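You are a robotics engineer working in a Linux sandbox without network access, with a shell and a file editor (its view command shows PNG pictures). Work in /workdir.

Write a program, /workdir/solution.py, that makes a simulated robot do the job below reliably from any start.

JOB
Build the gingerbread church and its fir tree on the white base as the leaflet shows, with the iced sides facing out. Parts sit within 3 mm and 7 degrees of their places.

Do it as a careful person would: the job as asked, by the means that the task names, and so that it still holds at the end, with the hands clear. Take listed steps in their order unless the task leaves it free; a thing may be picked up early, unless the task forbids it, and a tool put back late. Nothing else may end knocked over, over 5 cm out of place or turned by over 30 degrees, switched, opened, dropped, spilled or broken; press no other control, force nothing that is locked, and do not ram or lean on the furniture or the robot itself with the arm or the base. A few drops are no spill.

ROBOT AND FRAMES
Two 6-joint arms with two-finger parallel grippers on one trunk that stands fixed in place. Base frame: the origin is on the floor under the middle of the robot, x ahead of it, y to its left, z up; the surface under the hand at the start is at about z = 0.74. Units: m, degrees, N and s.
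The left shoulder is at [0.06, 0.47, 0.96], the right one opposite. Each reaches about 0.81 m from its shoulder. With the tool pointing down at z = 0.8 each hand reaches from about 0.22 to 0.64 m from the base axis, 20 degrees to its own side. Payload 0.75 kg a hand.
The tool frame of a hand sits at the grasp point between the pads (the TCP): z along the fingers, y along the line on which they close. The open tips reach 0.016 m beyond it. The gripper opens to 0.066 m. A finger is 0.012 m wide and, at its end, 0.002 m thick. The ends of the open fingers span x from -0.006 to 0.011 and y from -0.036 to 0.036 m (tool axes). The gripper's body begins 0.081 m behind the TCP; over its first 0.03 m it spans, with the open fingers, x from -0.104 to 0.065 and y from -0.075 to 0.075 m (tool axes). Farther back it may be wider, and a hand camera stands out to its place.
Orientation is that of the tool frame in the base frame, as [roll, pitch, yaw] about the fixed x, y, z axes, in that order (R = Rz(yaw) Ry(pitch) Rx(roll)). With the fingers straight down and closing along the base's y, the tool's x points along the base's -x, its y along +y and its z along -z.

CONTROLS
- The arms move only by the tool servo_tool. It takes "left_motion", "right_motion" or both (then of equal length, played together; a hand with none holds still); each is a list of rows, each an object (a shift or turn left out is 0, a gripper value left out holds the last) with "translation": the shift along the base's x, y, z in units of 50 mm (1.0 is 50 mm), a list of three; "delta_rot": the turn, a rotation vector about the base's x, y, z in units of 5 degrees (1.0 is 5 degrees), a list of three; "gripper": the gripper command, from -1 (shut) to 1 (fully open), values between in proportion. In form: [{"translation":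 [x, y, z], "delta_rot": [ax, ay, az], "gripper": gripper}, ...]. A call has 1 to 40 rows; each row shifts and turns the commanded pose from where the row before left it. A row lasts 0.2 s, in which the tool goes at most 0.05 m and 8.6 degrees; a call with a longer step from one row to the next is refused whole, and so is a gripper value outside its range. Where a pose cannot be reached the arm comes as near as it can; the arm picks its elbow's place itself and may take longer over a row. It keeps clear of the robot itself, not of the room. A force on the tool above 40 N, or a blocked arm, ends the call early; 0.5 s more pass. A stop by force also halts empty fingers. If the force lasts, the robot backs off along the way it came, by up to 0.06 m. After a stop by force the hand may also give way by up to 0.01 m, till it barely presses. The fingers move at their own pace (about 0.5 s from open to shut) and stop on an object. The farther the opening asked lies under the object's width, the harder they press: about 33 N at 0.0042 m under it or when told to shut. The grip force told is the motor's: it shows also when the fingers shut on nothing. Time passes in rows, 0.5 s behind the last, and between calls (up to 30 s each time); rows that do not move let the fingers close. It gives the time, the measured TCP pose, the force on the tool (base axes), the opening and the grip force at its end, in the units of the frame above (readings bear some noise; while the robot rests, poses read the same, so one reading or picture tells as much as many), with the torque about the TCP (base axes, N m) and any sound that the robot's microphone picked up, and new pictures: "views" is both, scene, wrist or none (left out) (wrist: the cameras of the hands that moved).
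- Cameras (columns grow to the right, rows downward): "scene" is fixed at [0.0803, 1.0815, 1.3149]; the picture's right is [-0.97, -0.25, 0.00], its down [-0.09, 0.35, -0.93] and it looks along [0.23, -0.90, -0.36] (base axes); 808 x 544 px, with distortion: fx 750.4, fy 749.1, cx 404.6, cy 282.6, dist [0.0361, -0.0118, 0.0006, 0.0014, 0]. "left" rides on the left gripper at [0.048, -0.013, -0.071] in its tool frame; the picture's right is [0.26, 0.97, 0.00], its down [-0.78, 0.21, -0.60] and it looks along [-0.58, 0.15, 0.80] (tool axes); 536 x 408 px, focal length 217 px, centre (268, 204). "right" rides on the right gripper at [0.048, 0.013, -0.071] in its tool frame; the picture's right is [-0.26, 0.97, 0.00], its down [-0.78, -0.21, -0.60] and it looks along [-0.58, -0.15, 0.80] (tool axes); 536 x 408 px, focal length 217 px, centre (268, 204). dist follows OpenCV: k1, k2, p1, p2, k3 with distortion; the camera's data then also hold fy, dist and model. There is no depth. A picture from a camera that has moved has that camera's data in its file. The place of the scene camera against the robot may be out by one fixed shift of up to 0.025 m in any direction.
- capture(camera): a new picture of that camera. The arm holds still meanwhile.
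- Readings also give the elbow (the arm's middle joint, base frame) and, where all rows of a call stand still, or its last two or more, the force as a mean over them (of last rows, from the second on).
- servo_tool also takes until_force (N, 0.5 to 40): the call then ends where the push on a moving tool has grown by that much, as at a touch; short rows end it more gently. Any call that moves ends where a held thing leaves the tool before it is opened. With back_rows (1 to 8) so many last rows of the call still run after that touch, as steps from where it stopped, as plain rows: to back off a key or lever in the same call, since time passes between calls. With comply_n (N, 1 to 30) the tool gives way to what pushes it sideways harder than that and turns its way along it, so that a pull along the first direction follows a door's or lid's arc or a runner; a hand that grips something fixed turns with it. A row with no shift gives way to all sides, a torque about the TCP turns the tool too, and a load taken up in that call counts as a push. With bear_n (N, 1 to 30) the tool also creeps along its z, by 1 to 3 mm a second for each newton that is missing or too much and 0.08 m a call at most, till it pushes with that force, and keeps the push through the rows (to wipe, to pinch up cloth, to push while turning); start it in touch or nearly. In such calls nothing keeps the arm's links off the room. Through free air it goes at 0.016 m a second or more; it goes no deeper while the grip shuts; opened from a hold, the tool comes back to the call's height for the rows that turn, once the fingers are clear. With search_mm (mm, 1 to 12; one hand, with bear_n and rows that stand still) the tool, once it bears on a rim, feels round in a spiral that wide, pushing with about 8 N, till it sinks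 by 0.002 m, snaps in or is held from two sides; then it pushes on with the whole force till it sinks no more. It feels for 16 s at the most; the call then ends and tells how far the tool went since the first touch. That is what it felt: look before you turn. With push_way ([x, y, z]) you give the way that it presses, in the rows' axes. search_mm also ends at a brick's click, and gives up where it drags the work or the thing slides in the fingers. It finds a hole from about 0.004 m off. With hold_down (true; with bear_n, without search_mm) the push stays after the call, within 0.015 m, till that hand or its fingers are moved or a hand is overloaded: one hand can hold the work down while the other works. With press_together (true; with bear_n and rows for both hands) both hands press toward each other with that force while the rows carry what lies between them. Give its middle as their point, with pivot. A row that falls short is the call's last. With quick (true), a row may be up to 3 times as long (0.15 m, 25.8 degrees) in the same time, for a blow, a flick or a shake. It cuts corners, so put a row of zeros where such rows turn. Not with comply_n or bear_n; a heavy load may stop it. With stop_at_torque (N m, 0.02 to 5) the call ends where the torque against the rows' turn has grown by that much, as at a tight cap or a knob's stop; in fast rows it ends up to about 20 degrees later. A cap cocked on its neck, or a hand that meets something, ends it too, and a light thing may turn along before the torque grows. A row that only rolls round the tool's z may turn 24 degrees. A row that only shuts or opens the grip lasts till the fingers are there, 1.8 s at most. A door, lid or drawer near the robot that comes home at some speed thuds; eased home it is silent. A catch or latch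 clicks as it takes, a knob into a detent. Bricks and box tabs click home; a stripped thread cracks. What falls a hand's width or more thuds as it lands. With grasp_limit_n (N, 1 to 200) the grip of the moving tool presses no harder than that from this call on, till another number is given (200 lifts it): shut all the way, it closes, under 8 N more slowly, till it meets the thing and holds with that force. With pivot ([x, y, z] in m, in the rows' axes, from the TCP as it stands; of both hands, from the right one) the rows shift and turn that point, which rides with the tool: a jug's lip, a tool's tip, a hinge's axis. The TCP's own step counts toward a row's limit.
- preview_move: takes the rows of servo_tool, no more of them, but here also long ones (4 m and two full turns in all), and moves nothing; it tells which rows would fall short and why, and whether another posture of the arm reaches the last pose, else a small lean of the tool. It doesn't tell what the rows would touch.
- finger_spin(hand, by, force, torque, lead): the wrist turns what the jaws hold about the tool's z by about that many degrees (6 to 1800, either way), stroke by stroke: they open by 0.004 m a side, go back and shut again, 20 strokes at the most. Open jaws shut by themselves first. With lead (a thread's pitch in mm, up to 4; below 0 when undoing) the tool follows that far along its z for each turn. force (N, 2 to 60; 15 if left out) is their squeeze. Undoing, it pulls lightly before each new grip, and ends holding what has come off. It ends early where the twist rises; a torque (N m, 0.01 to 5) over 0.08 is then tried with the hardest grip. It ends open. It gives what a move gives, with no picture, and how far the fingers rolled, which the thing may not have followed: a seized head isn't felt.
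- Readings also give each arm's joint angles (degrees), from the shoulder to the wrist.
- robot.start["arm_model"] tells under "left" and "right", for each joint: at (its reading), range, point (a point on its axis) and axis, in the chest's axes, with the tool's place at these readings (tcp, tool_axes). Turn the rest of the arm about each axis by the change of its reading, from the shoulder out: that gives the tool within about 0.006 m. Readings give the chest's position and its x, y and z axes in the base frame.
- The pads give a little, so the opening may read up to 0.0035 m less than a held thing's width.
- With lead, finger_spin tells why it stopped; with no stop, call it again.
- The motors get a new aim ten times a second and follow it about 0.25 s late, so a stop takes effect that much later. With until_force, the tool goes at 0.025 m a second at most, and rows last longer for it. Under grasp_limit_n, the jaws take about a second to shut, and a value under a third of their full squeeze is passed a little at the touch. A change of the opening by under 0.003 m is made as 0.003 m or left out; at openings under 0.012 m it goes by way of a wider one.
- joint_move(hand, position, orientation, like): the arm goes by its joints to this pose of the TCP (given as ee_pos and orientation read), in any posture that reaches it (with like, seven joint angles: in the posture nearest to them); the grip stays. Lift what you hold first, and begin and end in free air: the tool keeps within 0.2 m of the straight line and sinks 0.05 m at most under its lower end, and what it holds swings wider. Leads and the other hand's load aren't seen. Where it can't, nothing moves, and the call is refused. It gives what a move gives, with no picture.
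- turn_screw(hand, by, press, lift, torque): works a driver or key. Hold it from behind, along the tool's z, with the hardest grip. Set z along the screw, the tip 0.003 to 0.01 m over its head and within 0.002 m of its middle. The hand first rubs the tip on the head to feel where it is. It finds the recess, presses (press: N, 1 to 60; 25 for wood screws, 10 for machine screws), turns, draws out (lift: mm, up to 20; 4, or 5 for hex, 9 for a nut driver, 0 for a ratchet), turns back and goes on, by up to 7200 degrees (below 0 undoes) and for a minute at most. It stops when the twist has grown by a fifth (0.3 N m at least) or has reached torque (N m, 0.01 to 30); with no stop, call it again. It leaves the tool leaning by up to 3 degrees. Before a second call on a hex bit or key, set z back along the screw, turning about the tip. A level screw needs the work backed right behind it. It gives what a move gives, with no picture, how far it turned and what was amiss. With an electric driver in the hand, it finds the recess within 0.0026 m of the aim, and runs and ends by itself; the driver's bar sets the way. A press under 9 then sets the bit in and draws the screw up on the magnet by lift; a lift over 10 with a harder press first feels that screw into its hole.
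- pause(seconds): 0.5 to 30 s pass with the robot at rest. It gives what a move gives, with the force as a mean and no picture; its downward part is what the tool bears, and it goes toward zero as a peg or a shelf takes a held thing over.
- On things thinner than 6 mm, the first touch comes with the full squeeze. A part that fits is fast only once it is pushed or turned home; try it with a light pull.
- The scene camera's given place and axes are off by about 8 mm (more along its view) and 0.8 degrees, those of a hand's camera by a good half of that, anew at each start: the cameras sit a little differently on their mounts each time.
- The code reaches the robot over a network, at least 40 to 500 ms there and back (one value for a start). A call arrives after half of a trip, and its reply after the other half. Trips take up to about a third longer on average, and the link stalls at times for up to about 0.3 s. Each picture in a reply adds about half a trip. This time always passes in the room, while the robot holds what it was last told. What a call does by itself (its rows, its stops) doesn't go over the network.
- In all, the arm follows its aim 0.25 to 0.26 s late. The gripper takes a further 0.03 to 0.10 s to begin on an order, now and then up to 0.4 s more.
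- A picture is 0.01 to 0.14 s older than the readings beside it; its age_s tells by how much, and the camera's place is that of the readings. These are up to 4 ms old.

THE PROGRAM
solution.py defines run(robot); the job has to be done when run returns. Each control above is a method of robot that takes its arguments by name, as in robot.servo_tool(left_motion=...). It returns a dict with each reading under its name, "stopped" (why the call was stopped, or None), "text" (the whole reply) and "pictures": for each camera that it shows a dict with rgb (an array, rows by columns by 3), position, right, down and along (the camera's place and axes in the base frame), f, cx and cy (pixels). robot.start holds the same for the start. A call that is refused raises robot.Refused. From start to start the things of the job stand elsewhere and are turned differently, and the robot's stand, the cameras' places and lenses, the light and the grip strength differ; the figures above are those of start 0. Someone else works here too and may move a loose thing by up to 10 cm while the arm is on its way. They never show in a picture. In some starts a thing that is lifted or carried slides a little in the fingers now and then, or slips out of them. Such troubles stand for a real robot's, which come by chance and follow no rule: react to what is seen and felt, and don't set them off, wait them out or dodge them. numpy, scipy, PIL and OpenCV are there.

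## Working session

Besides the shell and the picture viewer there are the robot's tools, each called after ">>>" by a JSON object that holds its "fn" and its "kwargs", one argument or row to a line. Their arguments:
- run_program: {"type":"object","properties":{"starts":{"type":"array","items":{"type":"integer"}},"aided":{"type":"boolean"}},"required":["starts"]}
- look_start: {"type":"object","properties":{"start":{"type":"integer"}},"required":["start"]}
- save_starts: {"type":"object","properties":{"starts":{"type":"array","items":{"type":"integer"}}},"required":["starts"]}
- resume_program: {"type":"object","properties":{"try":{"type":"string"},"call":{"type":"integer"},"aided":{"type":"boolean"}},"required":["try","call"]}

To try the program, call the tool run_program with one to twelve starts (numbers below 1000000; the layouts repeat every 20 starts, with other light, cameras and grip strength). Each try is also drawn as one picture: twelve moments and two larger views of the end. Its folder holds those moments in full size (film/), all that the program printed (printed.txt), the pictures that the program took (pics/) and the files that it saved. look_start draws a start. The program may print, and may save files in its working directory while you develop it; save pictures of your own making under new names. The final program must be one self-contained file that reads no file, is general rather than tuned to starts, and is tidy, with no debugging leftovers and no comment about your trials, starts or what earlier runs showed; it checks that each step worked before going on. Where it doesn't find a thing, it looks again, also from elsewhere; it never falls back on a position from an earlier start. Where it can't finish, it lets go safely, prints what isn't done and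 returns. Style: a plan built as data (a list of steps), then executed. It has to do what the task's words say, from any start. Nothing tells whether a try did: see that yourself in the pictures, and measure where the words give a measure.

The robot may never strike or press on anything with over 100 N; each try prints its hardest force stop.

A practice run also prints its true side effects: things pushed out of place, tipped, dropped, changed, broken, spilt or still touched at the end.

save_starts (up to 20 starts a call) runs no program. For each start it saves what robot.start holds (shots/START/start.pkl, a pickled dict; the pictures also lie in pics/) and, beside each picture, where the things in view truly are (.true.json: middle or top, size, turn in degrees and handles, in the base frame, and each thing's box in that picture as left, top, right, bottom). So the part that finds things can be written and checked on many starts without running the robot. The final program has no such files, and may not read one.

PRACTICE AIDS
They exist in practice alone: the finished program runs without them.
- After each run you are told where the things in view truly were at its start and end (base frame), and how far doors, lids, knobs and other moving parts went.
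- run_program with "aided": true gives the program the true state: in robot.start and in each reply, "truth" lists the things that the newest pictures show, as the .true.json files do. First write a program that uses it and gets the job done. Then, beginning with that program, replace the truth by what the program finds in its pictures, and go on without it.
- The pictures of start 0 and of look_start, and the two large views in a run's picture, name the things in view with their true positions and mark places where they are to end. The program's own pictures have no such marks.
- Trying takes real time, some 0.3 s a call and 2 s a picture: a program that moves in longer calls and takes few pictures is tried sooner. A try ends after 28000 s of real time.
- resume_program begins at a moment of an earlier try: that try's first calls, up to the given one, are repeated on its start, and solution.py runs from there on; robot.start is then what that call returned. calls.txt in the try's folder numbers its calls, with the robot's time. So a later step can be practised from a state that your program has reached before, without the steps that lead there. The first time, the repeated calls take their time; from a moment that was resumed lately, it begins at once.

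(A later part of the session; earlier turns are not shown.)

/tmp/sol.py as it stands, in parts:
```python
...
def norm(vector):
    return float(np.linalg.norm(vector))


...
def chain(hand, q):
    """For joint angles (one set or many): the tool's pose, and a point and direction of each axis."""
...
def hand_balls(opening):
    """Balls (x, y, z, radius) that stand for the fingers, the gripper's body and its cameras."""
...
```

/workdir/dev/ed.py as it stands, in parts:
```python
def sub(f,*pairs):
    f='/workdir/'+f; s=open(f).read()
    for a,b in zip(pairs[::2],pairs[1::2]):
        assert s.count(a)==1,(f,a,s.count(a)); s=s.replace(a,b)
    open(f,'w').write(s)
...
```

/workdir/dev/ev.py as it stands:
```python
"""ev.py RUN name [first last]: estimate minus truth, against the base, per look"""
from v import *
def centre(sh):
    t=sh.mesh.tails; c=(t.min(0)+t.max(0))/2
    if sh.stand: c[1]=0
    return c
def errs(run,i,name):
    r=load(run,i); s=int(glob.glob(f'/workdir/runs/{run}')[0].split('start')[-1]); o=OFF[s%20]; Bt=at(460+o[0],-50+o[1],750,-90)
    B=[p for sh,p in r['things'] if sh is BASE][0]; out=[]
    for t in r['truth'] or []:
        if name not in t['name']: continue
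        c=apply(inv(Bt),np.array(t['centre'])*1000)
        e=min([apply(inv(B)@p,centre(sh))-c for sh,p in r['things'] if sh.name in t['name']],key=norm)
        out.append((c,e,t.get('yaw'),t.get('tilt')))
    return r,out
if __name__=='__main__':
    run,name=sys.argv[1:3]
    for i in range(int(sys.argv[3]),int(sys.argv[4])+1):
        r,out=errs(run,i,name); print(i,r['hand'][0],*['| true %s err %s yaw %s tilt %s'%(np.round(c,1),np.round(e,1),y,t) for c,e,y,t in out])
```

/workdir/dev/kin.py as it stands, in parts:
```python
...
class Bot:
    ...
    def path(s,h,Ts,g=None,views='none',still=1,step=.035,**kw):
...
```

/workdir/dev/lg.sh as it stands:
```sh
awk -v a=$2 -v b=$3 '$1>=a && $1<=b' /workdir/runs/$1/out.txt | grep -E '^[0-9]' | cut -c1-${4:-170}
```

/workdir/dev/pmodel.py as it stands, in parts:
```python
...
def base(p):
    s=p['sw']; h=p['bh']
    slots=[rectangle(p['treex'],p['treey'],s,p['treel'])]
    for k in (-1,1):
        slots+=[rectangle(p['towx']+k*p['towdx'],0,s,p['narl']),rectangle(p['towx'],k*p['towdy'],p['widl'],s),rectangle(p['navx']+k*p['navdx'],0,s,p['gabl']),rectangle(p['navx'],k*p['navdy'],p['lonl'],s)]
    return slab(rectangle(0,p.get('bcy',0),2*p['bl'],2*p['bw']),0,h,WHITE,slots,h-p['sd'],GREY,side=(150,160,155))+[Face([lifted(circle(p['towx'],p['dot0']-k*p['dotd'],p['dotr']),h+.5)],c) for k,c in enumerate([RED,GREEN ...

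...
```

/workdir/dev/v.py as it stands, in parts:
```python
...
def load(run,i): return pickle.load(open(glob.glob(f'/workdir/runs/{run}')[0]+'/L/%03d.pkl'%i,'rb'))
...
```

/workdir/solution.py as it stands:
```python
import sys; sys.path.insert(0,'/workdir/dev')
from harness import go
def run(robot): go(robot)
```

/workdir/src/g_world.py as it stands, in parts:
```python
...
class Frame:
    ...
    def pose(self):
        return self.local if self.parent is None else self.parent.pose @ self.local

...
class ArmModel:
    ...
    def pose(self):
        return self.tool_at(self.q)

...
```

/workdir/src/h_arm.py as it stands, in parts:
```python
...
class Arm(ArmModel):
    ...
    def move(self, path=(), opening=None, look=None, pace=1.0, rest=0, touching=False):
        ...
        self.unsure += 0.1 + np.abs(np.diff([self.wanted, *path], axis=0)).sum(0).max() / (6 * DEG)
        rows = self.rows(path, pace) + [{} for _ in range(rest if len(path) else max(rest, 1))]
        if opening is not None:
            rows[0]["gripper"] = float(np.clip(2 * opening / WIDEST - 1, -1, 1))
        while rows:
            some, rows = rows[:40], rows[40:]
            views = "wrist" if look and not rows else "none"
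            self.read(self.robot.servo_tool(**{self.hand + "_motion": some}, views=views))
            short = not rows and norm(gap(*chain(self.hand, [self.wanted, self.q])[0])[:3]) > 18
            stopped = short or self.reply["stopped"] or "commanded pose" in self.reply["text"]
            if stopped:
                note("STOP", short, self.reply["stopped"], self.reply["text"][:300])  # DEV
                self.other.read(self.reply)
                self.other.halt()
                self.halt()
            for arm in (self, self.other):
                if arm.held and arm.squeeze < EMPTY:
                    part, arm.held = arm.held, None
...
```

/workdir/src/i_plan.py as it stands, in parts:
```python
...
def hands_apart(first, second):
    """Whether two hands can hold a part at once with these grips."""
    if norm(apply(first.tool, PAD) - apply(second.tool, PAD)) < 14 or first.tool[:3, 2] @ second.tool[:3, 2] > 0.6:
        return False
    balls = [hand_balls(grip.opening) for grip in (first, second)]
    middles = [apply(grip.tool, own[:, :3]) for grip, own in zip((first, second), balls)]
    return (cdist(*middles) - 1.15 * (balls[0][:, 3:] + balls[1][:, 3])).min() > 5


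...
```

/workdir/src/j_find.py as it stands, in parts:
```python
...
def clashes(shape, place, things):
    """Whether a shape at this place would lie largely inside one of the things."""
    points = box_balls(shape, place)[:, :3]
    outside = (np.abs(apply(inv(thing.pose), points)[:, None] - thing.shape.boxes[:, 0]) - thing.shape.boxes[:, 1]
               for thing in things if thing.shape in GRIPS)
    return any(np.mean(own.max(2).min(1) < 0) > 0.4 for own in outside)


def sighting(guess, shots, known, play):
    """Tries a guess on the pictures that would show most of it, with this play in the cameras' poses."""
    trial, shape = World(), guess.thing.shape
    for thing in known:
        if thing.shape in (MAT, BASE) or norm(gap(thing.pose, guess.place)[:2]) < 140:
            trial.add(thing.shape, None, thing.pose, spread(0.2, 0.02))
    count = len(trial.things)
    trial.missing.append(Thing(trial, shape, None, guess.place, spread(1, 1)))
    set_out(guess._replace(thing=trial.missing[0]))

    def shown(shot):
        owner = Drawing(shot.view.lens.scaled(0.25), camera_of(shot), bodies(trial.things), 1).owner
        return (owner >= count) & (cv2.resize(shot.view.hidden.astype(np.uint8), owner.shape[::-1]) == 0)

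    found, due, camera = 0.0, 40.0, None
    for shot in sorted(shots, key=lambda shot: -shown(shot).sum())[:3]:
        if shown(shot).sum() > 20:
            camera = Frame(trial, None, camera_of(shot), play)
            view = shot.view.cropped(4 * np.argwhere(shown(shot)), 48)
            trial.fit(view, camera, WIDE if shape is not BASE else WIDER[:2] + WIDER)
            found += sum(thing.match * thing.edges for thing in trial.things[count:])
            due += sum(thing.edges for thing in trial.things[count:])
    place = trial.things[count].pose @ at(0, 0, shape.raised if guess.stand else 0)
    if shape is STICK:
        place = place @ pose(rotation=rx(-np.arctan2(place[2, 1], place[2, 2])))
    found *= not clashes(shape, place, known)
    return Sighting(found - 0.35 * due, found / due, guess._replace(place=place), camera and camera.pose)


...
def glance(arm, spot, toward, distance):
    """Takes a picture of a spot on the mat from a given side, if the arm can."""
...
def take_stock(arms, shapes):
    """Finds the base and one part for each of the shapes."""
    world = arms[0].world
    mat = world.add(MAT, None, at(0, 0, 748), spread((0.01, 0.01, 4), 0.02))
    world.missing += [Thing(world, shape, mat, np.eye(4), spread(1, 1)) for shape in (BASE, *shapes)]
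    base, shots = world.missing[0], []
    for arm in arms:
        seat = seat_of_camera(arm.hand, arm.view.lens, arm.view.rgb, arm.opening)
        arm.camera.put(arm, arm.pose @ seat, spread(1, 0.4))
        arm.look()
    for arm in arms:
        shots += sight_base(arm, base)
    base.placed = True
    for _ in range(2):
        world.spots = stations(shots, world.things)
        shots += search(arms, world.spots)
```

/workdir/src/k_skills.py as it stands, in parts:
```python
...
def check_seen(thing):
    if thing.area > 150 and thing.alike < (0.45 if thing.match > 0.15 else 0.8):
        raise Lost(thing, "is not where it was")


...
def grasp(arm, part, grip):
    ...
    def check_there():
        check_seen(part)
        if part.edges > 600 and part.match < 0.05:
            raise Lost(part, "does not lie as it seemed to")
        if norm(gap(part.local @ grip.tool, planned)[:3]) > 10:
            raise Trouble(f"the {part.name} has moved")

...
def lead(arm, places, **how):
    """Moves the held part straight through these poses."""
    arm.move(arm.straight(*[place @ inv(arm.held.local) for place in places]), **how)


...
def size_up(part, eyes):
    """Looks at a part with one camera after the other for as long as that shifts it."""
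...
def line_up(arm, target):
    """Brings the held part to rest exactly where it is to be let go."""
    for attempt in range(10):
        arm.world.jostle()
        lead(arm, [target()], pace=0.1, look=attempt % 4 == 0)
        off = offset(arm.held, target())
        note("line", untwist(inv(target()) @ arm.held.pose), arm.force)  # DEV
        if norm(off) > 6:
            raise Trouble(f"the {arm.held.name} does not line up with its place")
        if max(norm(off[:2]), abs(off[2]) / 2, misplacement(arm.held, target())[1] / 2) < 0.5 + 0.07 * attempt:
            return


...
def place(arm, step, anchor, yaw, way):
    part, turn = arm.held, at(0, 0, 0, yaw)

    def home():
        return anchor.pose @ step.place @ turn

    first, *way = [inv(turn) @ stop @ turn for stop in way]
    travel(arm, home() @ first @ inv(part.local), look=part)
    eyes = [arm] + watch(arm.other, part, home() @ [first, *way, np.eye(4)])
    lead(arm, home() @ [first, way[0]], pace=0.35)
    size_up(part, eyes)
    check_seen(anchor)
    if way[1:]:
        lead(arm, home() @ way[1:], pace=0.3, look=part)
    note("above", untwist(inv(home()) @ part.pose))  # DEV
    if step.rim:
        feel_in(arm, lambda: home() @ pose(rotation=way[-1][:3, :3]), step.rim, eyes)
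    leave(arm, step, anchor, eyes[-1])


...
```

```bash
cd /workdir && tail -42 runs/015_start20/out.txt | cut -c1-200; tail -14 runs/015_start13/out.txt | cut -c1-200; ls dev
```

```text
264 TROUBLE the peppermint stick is not where it was
264 STEP 11 tower lid
264 transfer 2.8 tower lid right [ 0.  0. 12.] t40
266 #81 r t639/1215 tower lid 846 0.55 7742 0.98 | 0.84 0.55 0.56 [0.12 -0.04 0.22 | -0.76 -0.26 -0.14]
267 #82 r t642/1220 tower lid 1295 0.51 20731 0.98 | 0.61 0.51 0.56 [0.06 0.32 0.32 | -0.20 0.12 0.13]
267 grasp [-16.84 -46.28 1.22 | -10.64 -1.87 -6.81]
268 STOP stopped in row 9 (right hand): the force on the tool passed its limit at 40 N (the readings are from after the stop); the commanded pose is now the measured one time: 645.3
left_ee_pos: [0.3101, 0.5072, 1.0962]
left_orientation: [-178.6, -0.4, -179.9]
left_wrist_force: [-0.7, -0.7, -0.6]
left_ft_torque: [0.03, 0.09, 0.01]
left_grip_width: 0.0659
left_grip_force: 0.0
left_joint angles: [-9.5, -19.3, 0.0, 102.9, 1.3, 97.0, -9.3]
left_elbow: [0.0181, 0.463, 1.
268 TROUBLE the right arm was stopped
268 STEP 12 fir tree foot
268 transfer 1.3 fir tree foot left [12.  0. 40.] t20
270 #83 l t656/1240 fir tree foot 155 0.39 786 0.57 | 0.83 0.34 0.39 [0.58 -0.19 -1.91 | -0.07 -0.94 -1.90]
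271 #84 l t659/1246 fir tree foot 223 0.60 2181 0.74 | 0.79 0.08 0.60 [-0.17 -0.49 0.69 | -5.68 0.24 1.21]
271 grasp [-24.60 14.98 9.20 | 0.66 -5.12 -2.25]
275 shut 3.00 4.20 0.00
277 shut 3.50 3.60 0.10
279 shut 4.00 4.60 0.10
281 shut 4.50 3.40 0.10
282 TROUBLE the fir tree foot was not between the fingers
282 STEP 13 spire foot
282 transfer 5.2 spire foot left [10.  0. 44.] t20 -> right [ 0.  0. 23.] t50 at [220.   0. 963.]
284 #85 l t684/1293 spire foot 291 0.55 1833 0.98 | 0.01 -0.03 0.39 0.55 0.00 [0.02 -0.01 0.06 | -0.01 -0.01 0.01]
285 #86 l t688/1298 spire foot 507 0.53 3364 0.99 | 0.52 0.50 0.44 0.53 [-1.47 -0.44 -0.45 | -0.19 1.47 0.45]
285 grasp [0.88 -0.80 -0.95 | -1.97 -1.73 -1.61]
288 shut 3.00 6.50 26.90
289 #87 l t695/1311 spire foot 302 0.44 2325 0.98 | 0.51 0.51 0.44 0.48 [-2.18 0.41 1.98 | 2.32 5.24 1.25]
290 #88 l t702/1323 spire foot 337 0.32 2182 0.97 | 0.13 -0.04 0.33 0.26 0.32 [0.66 -0.09 -1.68 | 0.27 -1.03 0.62]
291 #89 r t705/1330 spire foot 52 0.33 229 0.89 | 0.37 0.33 0.29 0.33 0.35 [0.75 -0.03 -1.10 | -0.07 -1.34 0.23]
293 #90 r t710/1338 spire foot 54 0.63 216 0.94 | 0.43 0.39 0.63 0.33 [0.49 -0.02 -0.59 | 0.03 -0.52 0.26]
293 grasp [115.60 -370.93 146.42 | 30.08 -63.60 63.40]
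303 shut 3.00 5.30 0.00
305 shut 3.50 4.40 0.10
307 shut 4.00 4.80 0.00
309 shut 4.50 3.60 0.00
310 TROUBLE the spire foot was not between the fingers
305 #109 r t737/1363 fir tree foot 105 0.55 911 0.45 | 0.59 0.55 0.57 [0.54 -0.06 0.39 | 0.44 0.35 -0.63]
305 seen [-0.14 -0.26 0.48 | -0.02 0.22 -0.09]
308 #110 l t742/1375 fir tree foot 252 0.50 1762 0.84 | 0.70 0.50 0.50 [0.84 0.04 1.78 | -0.67 2.66 0.04]
308 PLACED fir tree foot [1.47 -0.47 0.44 | -0.03 -0.46 0.13] 1.39 0.48
308 STEP 13 spire foot
308 transfer 6.4 spire foot left [10.  0. 44.] t10 -> right [ 0.  0. 23.] t60 at [220.  70. 968.]
310 #111 l t751/1386 spire foot 291 0.57 1699 0.97 | 0.73 0.34 0.57 [-1.88 -0.43 -3.14 | -0.34 1.13 0.59]
311 #112 l t754/1389 spire foot 603 0.38 3283 0.97 | 0.72 0.34 0.38 [0.46 -0.00 2.25 | -0.29 0.81 0.04]
311 grasp [-1.87 1.71 -0.84 | -0.84 -0.28 0.42]
313 shut 3.00 7.20 9.70
314 #113 l t759/1398 spire foot 188 0.48 1416 0.96 | 0.80 0.48 0.52 [0.36 0.16 2.72 | -0.70 -1.87 -0.19]
315 #114 l t764/1410 spire foot 193 0.48 1407 0.94 | 0.49 0.82 0.48 0.49 [-0.62 0.18 0.11 | 0.31 1.04 -0.15]
316 #115 r t770/1419 spire foot 330 0.01 3044 0.88 | 0.91 0.01 0.01 [-0.00 0.00 0.02 | -0.00 0.00 0.00]
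316 TROUBLE the spire foot is not where it was
P.json
V.pkl
W.pkl
__pycache__
armfit.py
ba.py
boot.py
build.py
cmp44.py
common.py
ed.py
ev.py
ev2.py
fake.py
fin.py
fing.pkl
fing.py
fing2.py
fing3.pkl
fing3.py
harness.py
kin.py
lg.sh
mont.py
plot.py
pmodel.py
r1.py
r2.py
ramp11.pkl
ramp4.pkl
rect.py
s.sh
show.py
slides.py
slides2.py
slides3.py
stub.py
survey.py
t1.py
t10.py
t11.py
t12.py
t13.py
t14.py
t15.py
t16.py
t17.py
t18.py
t19.py
t2.py
t20.py
t21.py
t22.py
t23.py
t24.py
t25.py
t26.py
t27.py
t28.py
t29.py
t3.py
t30.py
t31.py
t32.py
t33.py
t34.py
t35.py
t36.py
t37.py
t38.py
t39.py
t4.py
t40.py
t41.py
t42.py
t43.py
t44.py
t45.py
t46.py
t47.py
t5.py
t50.py
t51.py
t52.py
t53.py
t54.py
t55.py
t56.py
t57.py
t58.py
t59.py
t6.py
t60.py
t61.py
t62.py
t63.py
t64.py
t65.py
t7.py
t8.py
t9.py
v.py
z.py
```

```bash
cd /workdir && python - <<'E'
import json,glob
f=glob.glob('shots/0/pics/*scene.true.json')[0]
d=json.load(open(f))
for t in (d if isinstance(d,list) else d.get('things',d)): print(str(t)[:260])
E
grep -n "LIGHT" -r /tmp/src_0* dev/*.py | head; ls /tmp/src* -d; cat runs/007_start16/out.txt | cut -c1-150 | grep -E "shut|lift"
```

```text
{'name': 'gingerbread gable wall', 'centre': [0.53, -0.27, 0.802], 'size': [0.132, 0.008, 0.104], 'yaw': -90.0, 'tilt': 0, 'foot_top_z': [0.75, 0.854], 'box': [357, 241, 380, 292]}
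{'name': 'gingerbread gable wall', 'centre': [0.53, -0.415, 0.802], 'size': [0.132, 0.008, 0.104], 'yaw': -90.0, 'tilt': 0, 'foot_top_z': [0.75, 0.854], 'box': [379, 220, 399, 268]}
{'name': 'gingerbread long wall', 'centre': [0.44, -0.285, 0.785], 'size': [0.112, 0.008, 0.07], 'yaw': -90.0, 'tilt': 0, 'foot_top_z': [0.75, 0.82], 'box': [406, 249, 424, 296]}
{'name': 'gingerbread long wall', 'centre': [0.44, -0.425, 0.785], 'size': [0.112, 0.008, 0.07], 'yaw': -90.0, 'tilt': 0, 'foot_top_z': [0.75, 0.82], 'box': [423, 229, 439, 271]}
{'name': 'gingerbread narrow tower wall', 'centre': [0.53, 0.34, 0.813], 'size': [0.042, 0.008, 0.127], 'yaw': -90.0, 'tilt': 0, 'foot_top_z': [0.75, 0.877], 'box': [206, 365, 236, 463]}
{'name': 'gingerbread narrow tower wall', 'centre': [0.53, 0.255, 0.813], 'size': [0.042, 0.008, 0.127], 'yaw': -90.0, 'tilt': 0, 'foot_top_z': [0.75, 0.877], 'box': [239, 337, 264, 427]}
{'name': 'gingerbread wide tower wall', 'centre': [0.53, 0.165, 0.813], 'size': [0.054, 0.008, 0.127], 'yaw': -90.0, 'tilt': 0, 'foot_top_z': [0.75, 0.877], 'box': [266, 309, 291, 396]}
{'name': 'gingerbread wide tower wall', 'centre': [0.425, 0.325, 0.813], 'size': [0.054, 0.008, 0.127], 'yaw': -90.0, 'tilt': 0, 'foot_top_z': [0.75, 0.877], 'box': [291, 368, 318, 471]}
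{'name': 'gingerbread spire foot', 'centre': [0.425, 0.17, 0.779], 'size': [0.05, 0.008, 0.058], 'yaw': -90.0, 'tilt': 0, 'foot_top_z': [0.75, 0.807], 'box': [339, 366, 355, 410]}
{'name': 'gingerbread spire top', 'centre': [0.425, 0.245, 0.804], 'size': [0.05, 0.008, 0.109], 'yaw': -90.0, 'tilt': 0, 'foot_top_z': [0.75, 0.859], 'box': [321, 360, 338, 436]}
{'name': 'gingerbread fir tree foot', 'centre': [0.315, 0.21, 0.777], 'size': [0.058, 0.008, 0.055], 'yaw': -90.0, 'tilt': 0, 'foot_top_z': [0.75, 0.805], 'box': [406, 390, 422, 434]}
{'name': 'gingerbread fir tree top', 'centre': [0.315, 0.31, 0.787], 'size': [0.058, 0.008, 0.074], 'yaw': -90.0, 'tilt': 0, 'foot_top_z': [0.75, 0.824], 'box': [386, 421, 402, 479]}
{'name': 'gingerbread roof', 'centre': [0.3, -0.15, 0.762], 'size': [0.146, 0.066, 0.025], 'yaw': -90.0, 'tilt': 0, 'foot_top_z': [0.75, 0.775], 'box': [446, 304, 497, 344]}
{'name': 'gingerbread roof', 'centre': [0.3, 0.04, 0.762], 'size': [0.146, 0.066, 0.025], 'yaw': -90.0, 'tilt': 0, 'foot_top_z': [0.75, 0.775], 'box': [419, 348, 479, 400]}
{'name': 'peppermint stick', 'centre': [0.295, -0.38, 0.763], 'size': [0.13, 0.01, 0.01], 'yaw': -90.0, 'tilt': 0, 'foot_top_z': [0.758, 0.768], 'box': [487, 263, 502, 288]}
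{'name': 'gingerbread tower lid', 'centre': [0.38, -0.345, 0.757], 'size': [0.058, 0.064, 0.015], 'yaw': 160.0, 'tilt': 0, 'foot_top_z': [0.75, 0.765], 'box': [431, 269, 470, 288]}
/tmp/src_021/i_plan.py:172:FIRM, LIGHT = (3.1, 20.0), (1.35, 3.0)  # bite and force for a plate
/tmp/src_021/i_plan.py:207:    TREE_TOP: low_grips((13, 8), squeeze=LIGHT) + edge_grips(0, 22, 90, 47, (2.5, 4.0)),
/tmp/src_021/i_plan.py:217:    TREE_TOP: plate_grips((0, 55, 0), (0, 34, 0.5), squeeze=LIGHT),
/tmp/src_023/i_plan.py:172:FIRM, LIGHT = (3.1, 20.0), (1.35, 3.0)  # bite and force for a plate
/tmp/src_023/i_plan.py:207:    TREE_TOP: low_grips((13, 8), squeeze=LIGHT) + edge_grips(0, 22, 90, 47, (2.5, 4.0)),
/tmp/src_023/i_plan.py:217:    TREE_TOP: plate_grips((0, 55, 0), (0, 34, 0.5), squeeze=LIGHT),
/tmp/src_024/i_plan.py:172:FIRM, LIGHT = (3.1, 20.0), (1.35, 3.0)  # bite and force for a plate
/tmp/src_024/i_plan.py:207:    TREE_TOP: low_grips((13, 8), squeeze=LIGHT) + edge_grips(0, 22, 90, 47, (2.5, 4.0)),
/tmp/src_024/i_plan.py:217:    TREE_TOP: plate_grips((0, 55, 0), (0, 34, 0.5), squeeze=LIGHT),
/tmp/src_018
/tmp/src_019
/tmp/src_020
/tmp/src_021
/tmp/src_023
/tmp/src_024
/tmp/src_old
4 l shut 17.9 w 6.5 32.9 [ 0.29 -0.17  1.03] ('wide tower wall', 608, 0.32, '[2.58 -2.69 1.07 | 1.72 0.63 0.38]')
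5 l lift 19.8 w 6.5 33.3 [ 1.3 -0.5 -6.9] ('wide tower wall', 622, 0.32, '[2.46 -2.37 1.24 | 1.33 0.51 0.52]')
16 l shut 67.6 w 7.1000000000000005 33.6 [ 3.58 -4.59 -1.1 ] ('fir tree foot', 217, 0.37, '[-0.25 -0.84 -0.09 | -1.05 -0.53 -0.14]')
17 l lift 69.5 w 7.1000000000000005 33.2 [ 0.1 -0.7 -6.8] ('fir tree foot', 233, 0.42, '[-0.33 -0.89 0.08 | -1.07 -0.87 -0.01]')
28 l shut 111.5 w 5.0 33.5 [ 3.93 -2.24 -1.26] ('fir tree top', 165, 0.41, '[1.00 -3.67 2.05 | 0.28 -0.09 -0.72]')
29 l lift 113.4 w 4.7 32.5 [ 0.6 -0.2 -6.7] ('fir tree top', 209, 0.35, '[1.28 -3.54 2.07 | 0.06 0.38 -0.64]')
40 l shut 153.5 w 6.8 32.7 [-0.97  1.85  2.81] ('spire foot', 222, 0.03, '[0.83 -1.63 -2.43 | 0.37 0.04 -0.03]')
41 l lift 155.4 w 6.8 33.3 [ 1.1  0.  -6.4] ('spire foot', 212, 0.39, '[1.01 -1.91 -2.13 | 0.13 0.19 0.00]')
52 l shut 207.4 w 7.1000000000000005 33.2 [-0.48  0.21  3.12] ('spire top', 173, 0.62, '[0.53 -1.68 -2.11 | 0.53 3.80 1.40]')
53 l lift 209.4 w 7.1000000000000005 32.9 [ 1.1 -0.4 -5.9] ('spire top', 236, 0.45, '[-0.03 -1.61 -1.94 | 0.81 4.30 1.29]')grep: /tmp/src_021/__pycache__/i_plan.cpython-313.pyc: binary file matches
grep: /tmp/src_023/__pycache__/i_plan.cpython-313.pyc: binary file matches
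grep: /tmp/src_024/__pycache__/i_plan.cpython-313.pyc: binary file matches
```

```bash
cd /workdir && cp -r src /tmp/src_027 && cat > /tmp/e1.py <<'E'
import sys; sys.path.insert(0,'dev')
from ed import *
sub('src/j_find.py',"found *= not clashes(shape, place, known)","found *= not clashes(shape, place, guess.thing.world.things)",
"""    base.placed = True
    for _ in range(2):""","""    base.placed = True
    for arm in arms[::-1]:
        shots += glance(arm, base.pose[:2, 3] + (-50, 280 * SIDE[arm.hand]), (-0.3, 0, 1), 330)
    for _ in range(2):""")
sub('src/i_plan.py',"balls = [hand_balls(grip.opening) for grip in (first, second)]","balls = [hand_balls(grip.opening if grip.flat else grip.width) for grip in (first, second)]")
sub('src/h_arm.py',"""            short = not rows and norm(gap(*chain(self.hand, [self.wanted, self.q])[0])[:3]) > 18
""","""            short = not rows and norm(gap(*chain(self.hand, [self.wanted, self.q])[0])[:3]) > (18 if touching else 11)
""")
sub('src/k_skills.py',"if thing.area > 150 and thing.alike < (0.45 if thing.match > 0.15 else 0.8):","if thing.area > 150 and thing.alike + 50 / thing.area < (0.45 if thing.match > 0.15 else 0.8):",
"if part.edges > 600 and part.match < 0.05:","if part.edges > 600 and (part.match < 0.05 or part.alike < 0.72):",
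"        if norm(off) > 6:\n","        if attempt and norm(off) > 6:\n",
"""    lead(arm, home() @ [first, way[0]], pace=0.35)
""","""    if part.match < 0.35:
        size_up(part, eyes)
    lead(arm, home() @ [first, way[0]], pace=0.35)
""")
E
python /tmp/e1.py; cat dev/ed.py; cat dev/build.py; cat dev/common.py | head -30
```

```text
def sub(f,*pairs):
    f='/workdir/'+f; s=open(f).read()
    for a,b in zip(pairs[::2],pairs[1::2]):
        assert s.count(a)==1,(f,a,s.count(a)); s=s.replace(a,b)
    open(f,'w').write(s)
def cut(f,a,b,new):
    f='/workdir/'+f; s=open(f).read(); assert s.count(a)==1,(f,a,s.count(a)); i=s.index(a); j=len(s) if b is None else s.index(b,i+1)
    open(f,'w').write(s[:i]+new+s[j:])
import glob,sys,re
DOC='''"""Builds the gingerbread church and its fir tree with two soft arms.

The hand cameras are fitted to a drawn model of the kit; one Kalman filter turns those fits into the poses of
all parts and into corrections of both arms. PLAN, at the end, lists the steps; each is planned, carried out
and checked by sight, and tried again after a mishap.
"""
'''
out=DOC
for f in sorted(glob.glob('/workdir/src/*.py')):
    s=''.join(l for l in open(f) if not l.rstrip().endswith('# DEV')).strip('\n')
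    out+=('\n' if out==DOC else '\n\n')+s+'\n'
open(sys.argv[1] if len(sys.argv)>1 else '/workdir/solution.py','w').write(out)
compile(out,'x','exec')
print(len(out.splitlines()),'lines; long:',[(i+1,len(l)) for i,l in enumerate(out.splitlines()) if len(l)>120], re.findall(r'note\(|HOOK|\.said|DEV',out))
import sys; sys.path[:0]=['/workdir/src','/workdir/dev']
import os; os.environ['OPENBLAS_NUM_THREADS']='1'
from g_world import *
import pickle,time,json
from mont import mont
np.set_printoptions(precision=2,suppress=True,linewidth=200)
OFF={s:np.array(o+(0,))*50. for s,o in enumerate([(0,0),(-1,2),(0,2),(0,-1),(0,2),(1,1),(0,2),(0,2),(0,0),(0,0),(0,0),(0,2),(0,3),(1,-1),(-1,0),(0,0),(-1,1),(0,2),(-1,1),(1,1)])}
LAY=[(GABLE,530,-270),(GABLE,530,-415),(LONG_WALL,440,-285),(LONG_WALL,440,-425),(NARROW_WALL,530,340),(NARROW_WALL,530,255),(WIDE_WALL,530,165),(WIDE_WALL,425,325),(SPIRE_FOOT,425,170),(SPIRE_TOP,425,245),(TREE_FOOT,315,210),(TREE_TOP,315,310),(ROOF,300,-150),(ROOF,300,40),(STICK,295,-380)]
def lidof(s):
    t=[t for c in ['scene','right'] for t in json.load(open(f'/workdir/shots/{s}/pics/000_{c}.true.json'))['things'] if 'lid' in t['name']][0]
    return at(t['centre'][0]*1000,t['centre'][1]*1000,0,t['yaw'])
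def furnish(w,off,lid):
    flat=spread((1.5,1.5,.1),(.1,.1,1.5))
    w.mat=w.add(MAT,None,at(0,0,750),spread((.01,.01,3),.02))
    w.base=w.add(BASE,w.mat,at(460+off[0],-50+off[1],0,-90),flat)
    for sh,x,y in LAY:
        T=at(x+off[0],y+off[1],0,-90)
        if sh.stand: t=w.add(sh,w.add(sh.stand,w.mat,T,flat),at(0,0,sh.raised),spread((.4,.3,.1),(.7,.1,.5))); t.stand=t.parent
        else: w.add(sh,w.mat,T,flat)
    w.add(LID,w.mat,lid,flat)
def overlay(view,cam,things,k=1,hid=True):
    fa,_,col,own=render(view.lens.scaled(k),cam,[(t.shape.mesh,t.pose) for t in things]); im=cv2.resize(view.rgb,fa.shape[::-1],interpolation=cv2.INTER_CUBIC)
    o=own[fa]; e=(o!=np.roll(o,1,0))|(o!=np.roll(o,1,1))
    if hid: e&=cv2.resize(view.hidden.astype(np.uint8),fa.shape[::-1])==0
    im[e]=(im[e]*.3+np.array([255,0,255])*.7).astype(np.uint8); return im
def e6(v): return '[%s | %s]'%(' '.join('%.2f'%x for x in v[:3]),' '.join('%.2f'%(x/DEG) for x in v[3:]))
```

```bash
cd /workdir && python dev/build.py && python -m pyflakes solution.py 2>&1 | head; head -30 solution.py
```

```text
2299 lines; long: [] []
python3.13: No module named pyflakes
"""Builds the gingerbread church and its fir tree with two soft arms.

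The hand cameras are fitted to a drawn model of the kit; one Kalman filter turns those fits into the poses of
all parts and into corrections of both arms. PLAN, at the end, lists the steps; each is planned, carried out
and checked by sight, and tried again after a mishap.
"""

from collections import namedtuple
from contextlib import suppress
from copy import copy
from functools import cache, partial
from itertools import islice, product

import cv2
import numpy as np
from scipy.spatial import Delaunay, KDTree
from scipy.spatial.distance import cdist
from scipy.spatial.transform import Rotation

cv2.setNumThreads(1)

# ---------------------------------------------------------------- geometry
# Lengths are in millimetres and angles in radians; a pose is a 4 x 4 matrix.

DEG = np.pi / 180
UP = np.array([0.0, 0.0, 1.0])


def about(axis, angle):
    """Rotation matrices about a coordinate axis, for one angle or many."""
```

>>> {"fn": "run_program", "kwargs": {
  "starts": [17,18]
}}

```text
start 17: the program ran to its end; ended at 1179 s after 399 calls; force stops 0; side effects: none; picture: runs/028_start17/film.png
truly, at the start (base frame, m): gingerbread gable wall middle [0.53, -0.17, 0.802], turned -90.0 degrees; gingerbread gable wall middle [0.53, -0.315, 0.802], turned -90.0 degrees; gingerbread long wall middle [0.44, -0.185, 0.785], turned -90.0 degrees; gingerbread long wall middle [0.44, -0.325, 0.785], turned -90.0 degrees; gingerbread narrow tower wall middle [0.53, 0.44, 0.813], turned -90.0 degrees; gingerbread narrow tower wall middle [0.53, 0.355, 0.813], turned -90.0 degrees; gingerbread wide tower wall middle [0.53, 0.265, 0.813], turned -90.0 degrees; gingerbread wide tower wall middle [0.425, 0.425, 0.813], turned -90.0 degrees;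 gingerbread spire foot middle [0.425, 0.27, 0.779], turned -90.0 degrees; gingerbread spire top middle [0.425, 0.345, 0.804], turned -90.0 degrees; gingerbread fir tree foot middle [0.315, 0.31, 0.777], turned -90.0 degrees; gingerbread fir tree top middle [0.315, 0.41, 0.787], turned -90.0 degrees; gingerbread roof middle [0.3, -0.05, 0.762], turned -90.0 degrees; gingerbread roof middle [0.3, 0.14, 0.762], turned -90.0 degrees; peppermint stick middle [0.295, -0.28, 0.763], turned -90.0 degrees; gingerbread tower lid middle [0.35, -0.238, 0.757], turned 4.0 degrees
truly, at the end (base frame, m): gingerbread gable wall middle [0.461, -0.069, 0.808], turned 0.0 degrees; gingerbread gable wall middle [0.461, 0.053, 0.808], turned -180.0 degrees; gingerbread long wall middle [0.42, -0.008, 0.791], turned -90.0 degrees; gingerbread narrow tower wall middle [0.46, 0.123, 0.819], turned -180.0 degrees; gingerbread wide tower wall middle [0.434, 0.1, 0.819], turned -90.0 degrees; gingerbread wide tower wall middle [0.486, 0.1, 0.819], turned 91.0 degrees; gingerbread spire foot middle [0.461, 0.1, 0.912], turned -179.0 degrees; gingerbread spire top middle [0.46, 0.099, 0.945], turned 90.0 degrees; gingerbread fir tree foot middle [0.415, 0.162, 0.783], turned -180.0 degrees; gingerbread fir tree top middle [0.415, 0.161, 0.805], turned 90.0 degrees; gingerbread roof middle [0.496, -0.008, 0.85], turned -90.0 degrees; gingerbread roof middle [0.426, -0.008, 0.85], turned 90.0 degrees; peppermint stick middle [0.461, -0.008, 0.867], turned 90.0 degrees; gingerbread tower lid middle [0.461, 0.099, 0.883], turned -89.0 degrees

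start 18: the program ran to its end; ended at 1012 s after 366 calls; force stops 0; side effects: none; picture: runs/028_start18/film.png
truly, at the start (base frame, m): gingerbread gable wall middle [0.48, -0.22, 0.802], turned -90.0 degrees; gingerbread gable wall middle [0.48, -0.365, 0.802], turned -90.0 degrees; gingerbread long wall middle [0.39, -0.235, 0.785], turned -90.0 degrees; gingerbread long wall middle [0.39, -0.375, 0.785], turned -90.0 degrees; gingerbread narrow tower wall middle [0.48, 0.39, 0.813], turned -90.0 degrees; gingerbread narrow tower wall middle [0.48, 0.305, 0.813], turned -90.0 degrees; gingerbread wide tower wall middle [0.48, 0.215, 0.813], turned -90.0 degrees; gingerbread wide tower wall middle [0.375, 0.375, 0.813], turned -90.0 degrees; gingerbread spire foot middle [0.375, 0.22, 0.779], turned -90.0 degrees; gingerbread spire top middle [0.375, 0.295, 0.804], turned -90.0 degrees; gingerbread fir tree foot middle [0.265, 0.26, 0.777], turned -90.0 degrees; gingerbread fir tree top middle [0.265, 0.36, 0.787], turned -90.0 degrees; gingerbread roof middle [0.25, -0.1, 0.762], turned -90.0 degrees; gingerbread roof middle [0.25, 0.09, 0.762], turned -90.0 degrees; peppermint stick middle [0.245, -0.33, 0.763], turned -90.0 degrees; gingerbread tower lid middle [0.302, -0.33, 0.757], turned 158.0 degrees
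truly, at the end (base frame, m): gingerbread gable wall middle [0.411, -0.119, 0.808], turned 0.0 degrees; gingerbread gable wall middle [0.411, 0.003, 0.808], turned -180.0 degrees; gingerbread long wall middle [0.369, -0.058, 0.791], turned -90.0 degrees; gingerbread narrow tower wall middle [0.41, 0.073, 0.819], turned -180.0 degrees; gingerbread wide tower wall middle [0.384, 0.05, 0.819], turned -90.0 degrees; gingerbread wide tower wall middle [0.436, 0.05, 0.819], turned 90.0 degrees; gingerbread spire foot middle [0.41, 0.05, 0.912], turned -180.0 degrees; gingerbread spire top middle [0.41, 0.05, 0.946], turned 90.0 degrees; gingerbread fir tree foot middle [0.365, 0.112, 0.783], turned -180.0 degrees; gingerbread fir tree top middle [0.364, 0.112, 0.805], turned 90.0 degrees; gingerbread roof middle [0.446, -0.057, 0.85], turned 90.0 degrees; gingerbread roof middle [0.376, -0.057, 0.85], turned 90.0 degrees; peppermint stick middle [0.411, -0.056, 0.867], turned 90.0 degrees; gingerbread tower lid middle [0.411, 0.049, 0.883], turned -90.0 degrees
```

View /workdir/runs/028_start17/film.png

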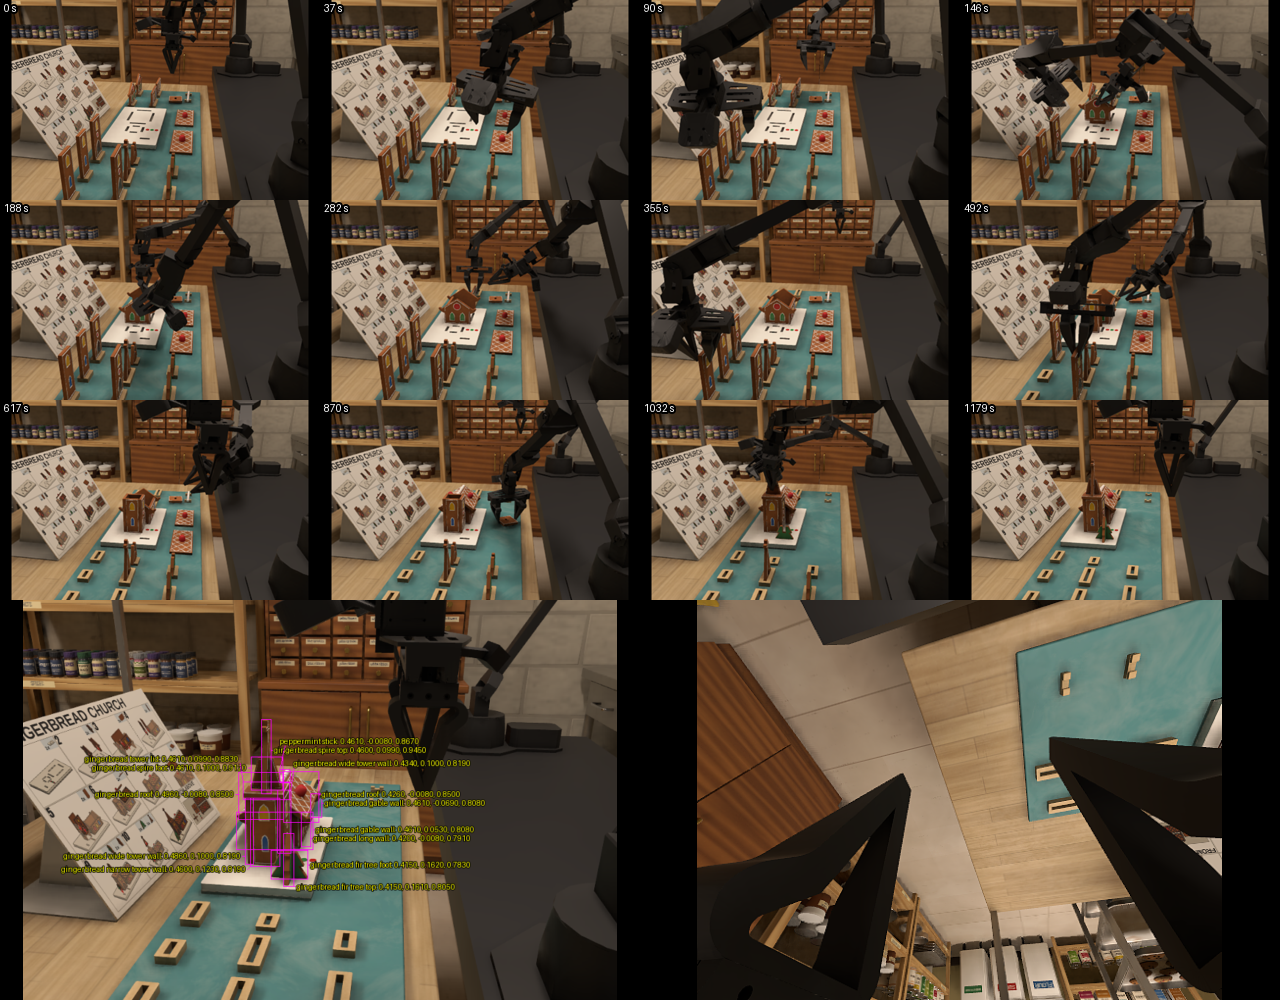

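```bash
cd /workdir; cat runs/028_*/printed.txt; ls runs/028_start17 runs/028_start17/film; head -5 runs/028_start17/calls.txt | cut -c1-300; cp solution.py /tmp/solution_028.py
```

```text
runs/028_start17:
calls.txt
film
film.png
pics
printed.txt
solution.py

runs/028_start17/film:
00_0s.png
01_37s.png
02_90s.png
03_146s.png
04_188s.png
05_282s.png
06_355s.png
07_492s.png
08_617s.png
09_870s.png
10_1032s.png
11_1179s.png
1 1.0 s servo_tool
2 2.4 s servo_tool
3 7.1 s servo_tool
4 10.7 s servo_tool
5 13.7 s servo_tool
```

```bash
cd /workdir && for d in runs/01[89]_* runs/02[1-7]_*; do grep -H -E "TROUBLE" $d/out.txt | sed 's/runs\///; s/\/out.txt//' | cut -c1-130; done; cat dev/slides3.py; python dev/slides3.py 2>&1 | tail -70
```

```text
018_start1:192 TROUBLE the right arm was stopped
018_start1:197 TROUBLE the roof slipped out of the fingers
018_start12:204 TROUBLE no arm can bring the roof to its place
018_start12:204 TROUBLE no arm can bring the roof to its place
018_start12:204 TROUBLE no arm can bring the roof to its place
018_start12:204 TROUBLE no arm can bring the roof to its place
018_start12:204 TROUBLE no arm can bring the roof to its place
018_start12:204 TROUBLE no arm can bring the roof to its place
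019_start22:203 TROUBLE the roof slipped out of the fingers
019_start32:351 TROUBLE the left arm was stopped
019_start32:353 TROUBLE the fir tree top is not where it was
019_start32:400 TROUBLE no grip suits the fir tree top
019_start32:414 TROUBLE the left arm was stopped
019_start32:417 TROUBLE the left arm was stopped
019_start32:418 TROUBLE the fir tree top slipped out of the fingers
021_start23:234 TROUBLE the peppermint stick slipped out of the fingers
021_start23:259 TROUBLE the peppermint stick sits 4 mm and 3 degrees off
021_start33:337 TROUBLE the narrow tower wall does not go into its place
021_start33:452 TROUBLE the narrow tower wall does not go into its place
021_start33:564 TROUBLE the narrow tower wall does not go into its place
021_start33:677 TROUBLE the narrow tower wall does not go into its place
021_start33:776 TROUBLE the narrow tower wall does not go into its place
021_start33:792 TROUBLE the narrow tower wall was not between the fingers
023_start33:315 TROUBLE the peppermint stick sits 4 mm and 1 degrees off
023_start33:338 TROUBLE the peppermint stick sits 5 mm and 1 degrees off
023_start45:297 TROUBLE the tower lid was not between the fingers
024_start46:209 TROUBLE the roof sits 4 mm and 1 degrees off
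024_start46:427 TROUBLE the spire top sits 4 mm and 1 degrees off
024_start46:455 TROUBLE the spire top is not where it was
024_start46:470 TROUBLE the spire top is not where it was
024_start46:508 TROUBLE the spire top is nowhere to be seen
024_start46:533 TROUBLE the spire top is nowhere to be seen
024_start46:558 TROUBLE the spire top is nowhere to be seen
024_start52:128 TROUBLE the long wall sits 7 mm and 5 degrees off
024_start52:283 TROUBLE the roof slipped out of the fingers
024_start52:296 TROUBLE the roof slipped out of the fingers
024_start52:394 TROUBLE the tower lid has moved
024_start52:395 TROUBLE the tower lid has moved
024_start52:473 TROUBLE the left arm was stopped
026_start9:247 TROUBLE the right arm was stopped
026_start9:262 TROUBLE the tower lid was not between the fingers
026_start9:278 TROUBLE the tower lid cannot be brought to its place by either arm
026_start9:284 TROUBLE the tower lid cannot be brought to its place by either arm
026_start9:290 TROUBLE the tower lid cannot be brought to its place by either arm
026_start9:296 TROUBLE the tower lid cannot be brought to its place by either arm
027_start15:283 TROUBLE the spire foot does not line up with its place
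027_start15:311 TROUBLE the fir tree top slipped out of the fingers
027_start15:331 TROUBLE the left arm was stopped
027_start15:333 TROUBLE the fir tree top slipped out of the fingers
027_start15:341 TROUBLE the fir tree top cannot be brought to its place by either arm
027_start15:346 TROUBLE the fir tree top cannot be brought to its place by either arm
027_start15:352 TROUBLE the fir tree top cannot be brought to its place by either arm
027_start29:79 TROUBLE the right arm was stopped
027_start29:81 TROUBLE the right arm was stopped
027_start29:250 TROUBLE the long wall does not go into its place
027_start29:372 TROUBLE the long wall does not go into its place
027_start29:427 TROUBLE the long wall is not where it was
027_start29:443 TROUBLE the long wall does not lie between the fingers as it should
"""true slides between own looks in one grip"""
from ev import *
import re
for run in sys.argv[1:]:
  for d in sorted(glob.glob(f'/workdir/runs/{run}*')):
    run=d.split('/')[-1]; s=int(d.split('start')[-1]); o=OFF[s%20]; Bt=at(460+o[0],-50+o[1],750,-90); print(run); held=None; prev=None; n=0
    for l in open(d+'/out.txt'):
        if ' shut ' in l: held=prev['hand']; sq=l.split()[-1]; n+=1; first=True; last=None
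        if 'PLACED' in l or 'TROUBLE' in l or ' hover ' in l or ' line ' in l: held=None
        m=re.search(r'#(\d+) (.) ',l)
        if not m: continue
        r=prev=load(run,int(m[1]))
        if held!=r['hand']: continue
        sh,p=r['things'][r['focus']]; B=[q for t,q in r['things'] if t is BASE][0]
        c=[apply(B@inv(Bt),np.array(t['centre'])*1000) for t in r['truth'] or [] if sh.name in t['name']]
        if not c: continue
        c=min(c,key=lambda x:norm(x-apply(p,centre(sh)))); tool=r['cam']@inv(camera_mount(held)); loc=apply(inv(tool),c)
        dlt=loc-(apply(inv(tool)@p,centre(sh)) if last is None else last); 
        if last is not None and norm(dlt)>3: print("%s%s/%s:%.1f"%(sh.name[:4]+sh.name[-2:],m[1],sq[:-3],(tool[:3,:3]@dlt)[2]),end="  ")
        last=loc
    print('  grips',n)
```

```bash
cd /workdir && python dev/slides3.py 018 019 021 023 024 026 027 2>&1 | tail -40; bash dev/lg.sh 024_start52 270 312 150 | grep -v "seen [a-z]"; bash dev/lg.sh 019_start22 195 215 150 | grep -v "seen [a-z]"
```

```text
018_start1
  grips 19
018_start12
longll36/17:-4.6  narrll56/17:-5.9  widell71/16:-4.1    grips 11
019_start22
roofof95/9:-4.5  toweid110/8:-4.6  toweid116/9:-3.8    grips 19
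019_start32
roofof93/12:-4.1    grips 26
021_start23
peppck118/12:1.4    grips 21
021_start33
longll50/20:-1.0  longll61/17:1.1  narrll68/20:2.9    grips 14
023_start33
  grips 38
023_start45
longll30/21:-3.9  narrll49/22:-0.5    grips 24
024_start46
  grips 41
024_start52
longll62/24:-7.3  narrll101/23:0.2  widell108/23:0.4  roofof149/18:-0.8  peppck177/5:-0.5  toweid185/16:-0.3  fir ot206/25:0.3  spirot216/23:-1.1  spirop237/25:-4.4    grips 31
026_start7
narrll53/23:-3.9  toweid106/16:-2.5  fir op130/4:-8.7    grips 26
026_start9
narrll50/22:-9.0  widell64/20:-5.0    grips 20
027_start10
narrll49/20:-3.7  roofof85/13:-5.3    grips 32
027_start14
spirot124/20:-7.5    grips 19
027_start15
narrll49/26:-6.2    grips 21
027_start29
longll41/19:31.9  longll54/21:0.9    grips 13
270 #127 l t700/1381 roof 3024 0.70 24879 0.98 | 0.80 0.23 0.70 TAKEN [1.29 -0.47 -3.48 | 0.24 0.03 -0.17] 0.71 0.72
271 #128 l t704/1391 roof 3321 0.76 24867 0.98 | 0.75 0.76 0.81 0.82
273 hover [-0.5  0.6  1.2] [-3.7  6.2  2.8]
274 peck 0 [ 0. -0.] [-0.00 0.25 2.71 | -0.02 0.09 -0.09] 0.50 [-6.1  8.   8.2] 19.00
275 #129 l t711/1405 roof 3325 0.78 24865 0.98 | 0.66 0.78 0.81
275 seen [-0.60 -1.08 -0.60 | 0.00 0.11 -0.11]
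277 #130 l t715/1414 roof 3275 0.93 20622 1.00 | 0.79
278 #131 l t718/1418 roof 3218 0.96 16938 1.00 | 0.79
279 #132 l t720/1421 roof 3774 0.86 24798 0.99 | 0.70
279 grasp [0.15 -0.63 0.77 | -0.19 0.26 -0.30]
280 shut 4.30 18.20 15.60
282 shut 4.79 18.20 18.90
283 STOP False stopped in row 6 (left hand): the held thing left the tool; the commanded pose is now the measured one time: 727.1
283 TROUBLE the roof slipped out of the fingers
285 #133 l t730/1443 roof 2766 0.04 19894 0.32 | 0.49 0.45
286 #134 l t734/1448 roof 1067 0.86 4293 0.99 | 0.87
287 #135 l t736/1452 wide tower wall 938 0.95 4836 0.98 | 0.85
288 #136 l t738/1455 fir tree foot 153 0.91 831 0.99 | 0.85
289 #137 l t739/1457 fir tree foot 159 0.97 848 1.00 | 0.89
289 transfer 2.0 roof left [ 0.  0. 18.] t40
290 #138 l t749/1475 roof 3175 0.91 16738 1.00 | 0.80
291 #139 l t751/1478 roof 3778 0.81 24915 1.00 | 0.70
291 grasp [-0.23 -1.13 0.52 | -0.20 0.21 -0.02]
292 shut 4.30 18.20 15.60
294 shut 4.79 18.20 18.90
295 #140 l t758/1494 roof 3038 0.90 19226 0.98 | 0.77 0.31 0.90 TAKEN [1.20 -0.23 -1.73 | 0.12 -0.49 0.14] 0.89
296 STOP True stopped in row 6 (left hand): the held thing left the tool; the commanded pose is now the measured one time: 763.1
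296 TROUBLE the roof slipped out of the fingers
298 #141 l t766/1510 roof 3023 0.01 21923 0.25 | 0.46 0.42
299 #142 l t770/1515 roof 1019 0.87 3923 0.99 | 0.89
300 #143 l t772/1518 wide tower wall 398 0.93 1489 1.00 | 0.87
301 #144 l t774/1523 fir tree foot 206 0.97 1104 1.00 | 0.88
302 #145 l t776/1526 fir tree foot 208 0.98 1111 1.00 | 0.87
302 transfer 5.0 roof left [ 0.  0. 18.] t40
303 #146 l t794/1557 roof 3772 0.60 22318 0.99 | 0.83 0.60 0.63
304 #147 l t797/1562 roof 4548 0.36 35036 0.99 | 0.65 0.27 0.36 TAKEN [-0.01 0.33 -0.03 | -0.02 -0.01 -0.11]
304 grasp [-0.60 -1.21 1.04 | 0.04 -0.06 0.41]
308 shut 4.30 18.90 18.40
309 #148 l t805/1577 roof 4258 0.38 38911 0.98 | 0.80 0.13 0.38 TAKEN [1.10 -0.28 -3.61 | -0.07 -0.27 0.20] 0.38 0.38
310 #149 l t815/1598 roof 4078 0.40 38993 0.97 | 0.67 0.40 0.41
195 #85 r t565/1193 roof 3436 0.69 29510 0.98 | 0.78 0.69 0.69
195 PLACED roof [-0.25 -0.46 0.01 | 0.71 0.21 -0.44] 0.64 0.86
195 STEP 9 roof
195 transfer 0.5 roof left [ 0.  0. 18.] t10
196 #86 l t572/1201 roof 3665 0.92 28484 0.99 | 0.77
197 #87 l t574/1206 roof 4229 0.80 41681 0.99 | 0.33 0.27 0.24 0.80 0.81
197 grasp [0.10 -2.20 1.83 | -0.29 0.05 0.01]
200 shut 3.00 19.20 12.40
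201 #88 l t582/1218 roof 3726 0.80 38464 0.97 | 0.76 0.66 0.80 TAKEN [0.16 -0.20 -0.47 | 0.01 -0.08 0.06]
203 STOP True stopped in row 5 (left hand): the held thing left the tool; the commanded pose is now the measured one time: 590.5
203 TROUBLE the roof slipped out of the fingers
205 #89 l t594/1236 roof 3442 0.01 40533 0.40 | 0.37 0.34 0.30
206 #90 l t598/1241 wide tower wall 1589 0.95 10304 0.98 | 0.85
207 #91 l t600/1244 wide tower wall 822 0.99 5597 0.97 | 0.87
207 transfer 0.5 roof left [ 0.  0. 18.] t10
208 #92 l t611/1259 roof 3478 0.93 26916 1.00 | 0.79
209 #93 l t614/1263 roof 4010 0.73 41264 0.99 | 0.74 0.73 0.76
209 grasp [1.02 -1.67 2.60 | -0.12 -0.10 0.09]
211 shut 3.00 19.00 9.00
212 #94 l t620/1273 roof 3605 0.72 38997 0.98 | 0.69 0.50 0.72 TAKEN [0.31 -0.16 -0.64 | -0.06 0.09 0.03]
213 #95 l t630/1290 roof 3192 0.81 36426 0.99 | 0.80 0.06 0.81 TAKEN [1.02 0.01 4.88 | 1.01 -0.17 0.75] 0.80 0.80
```

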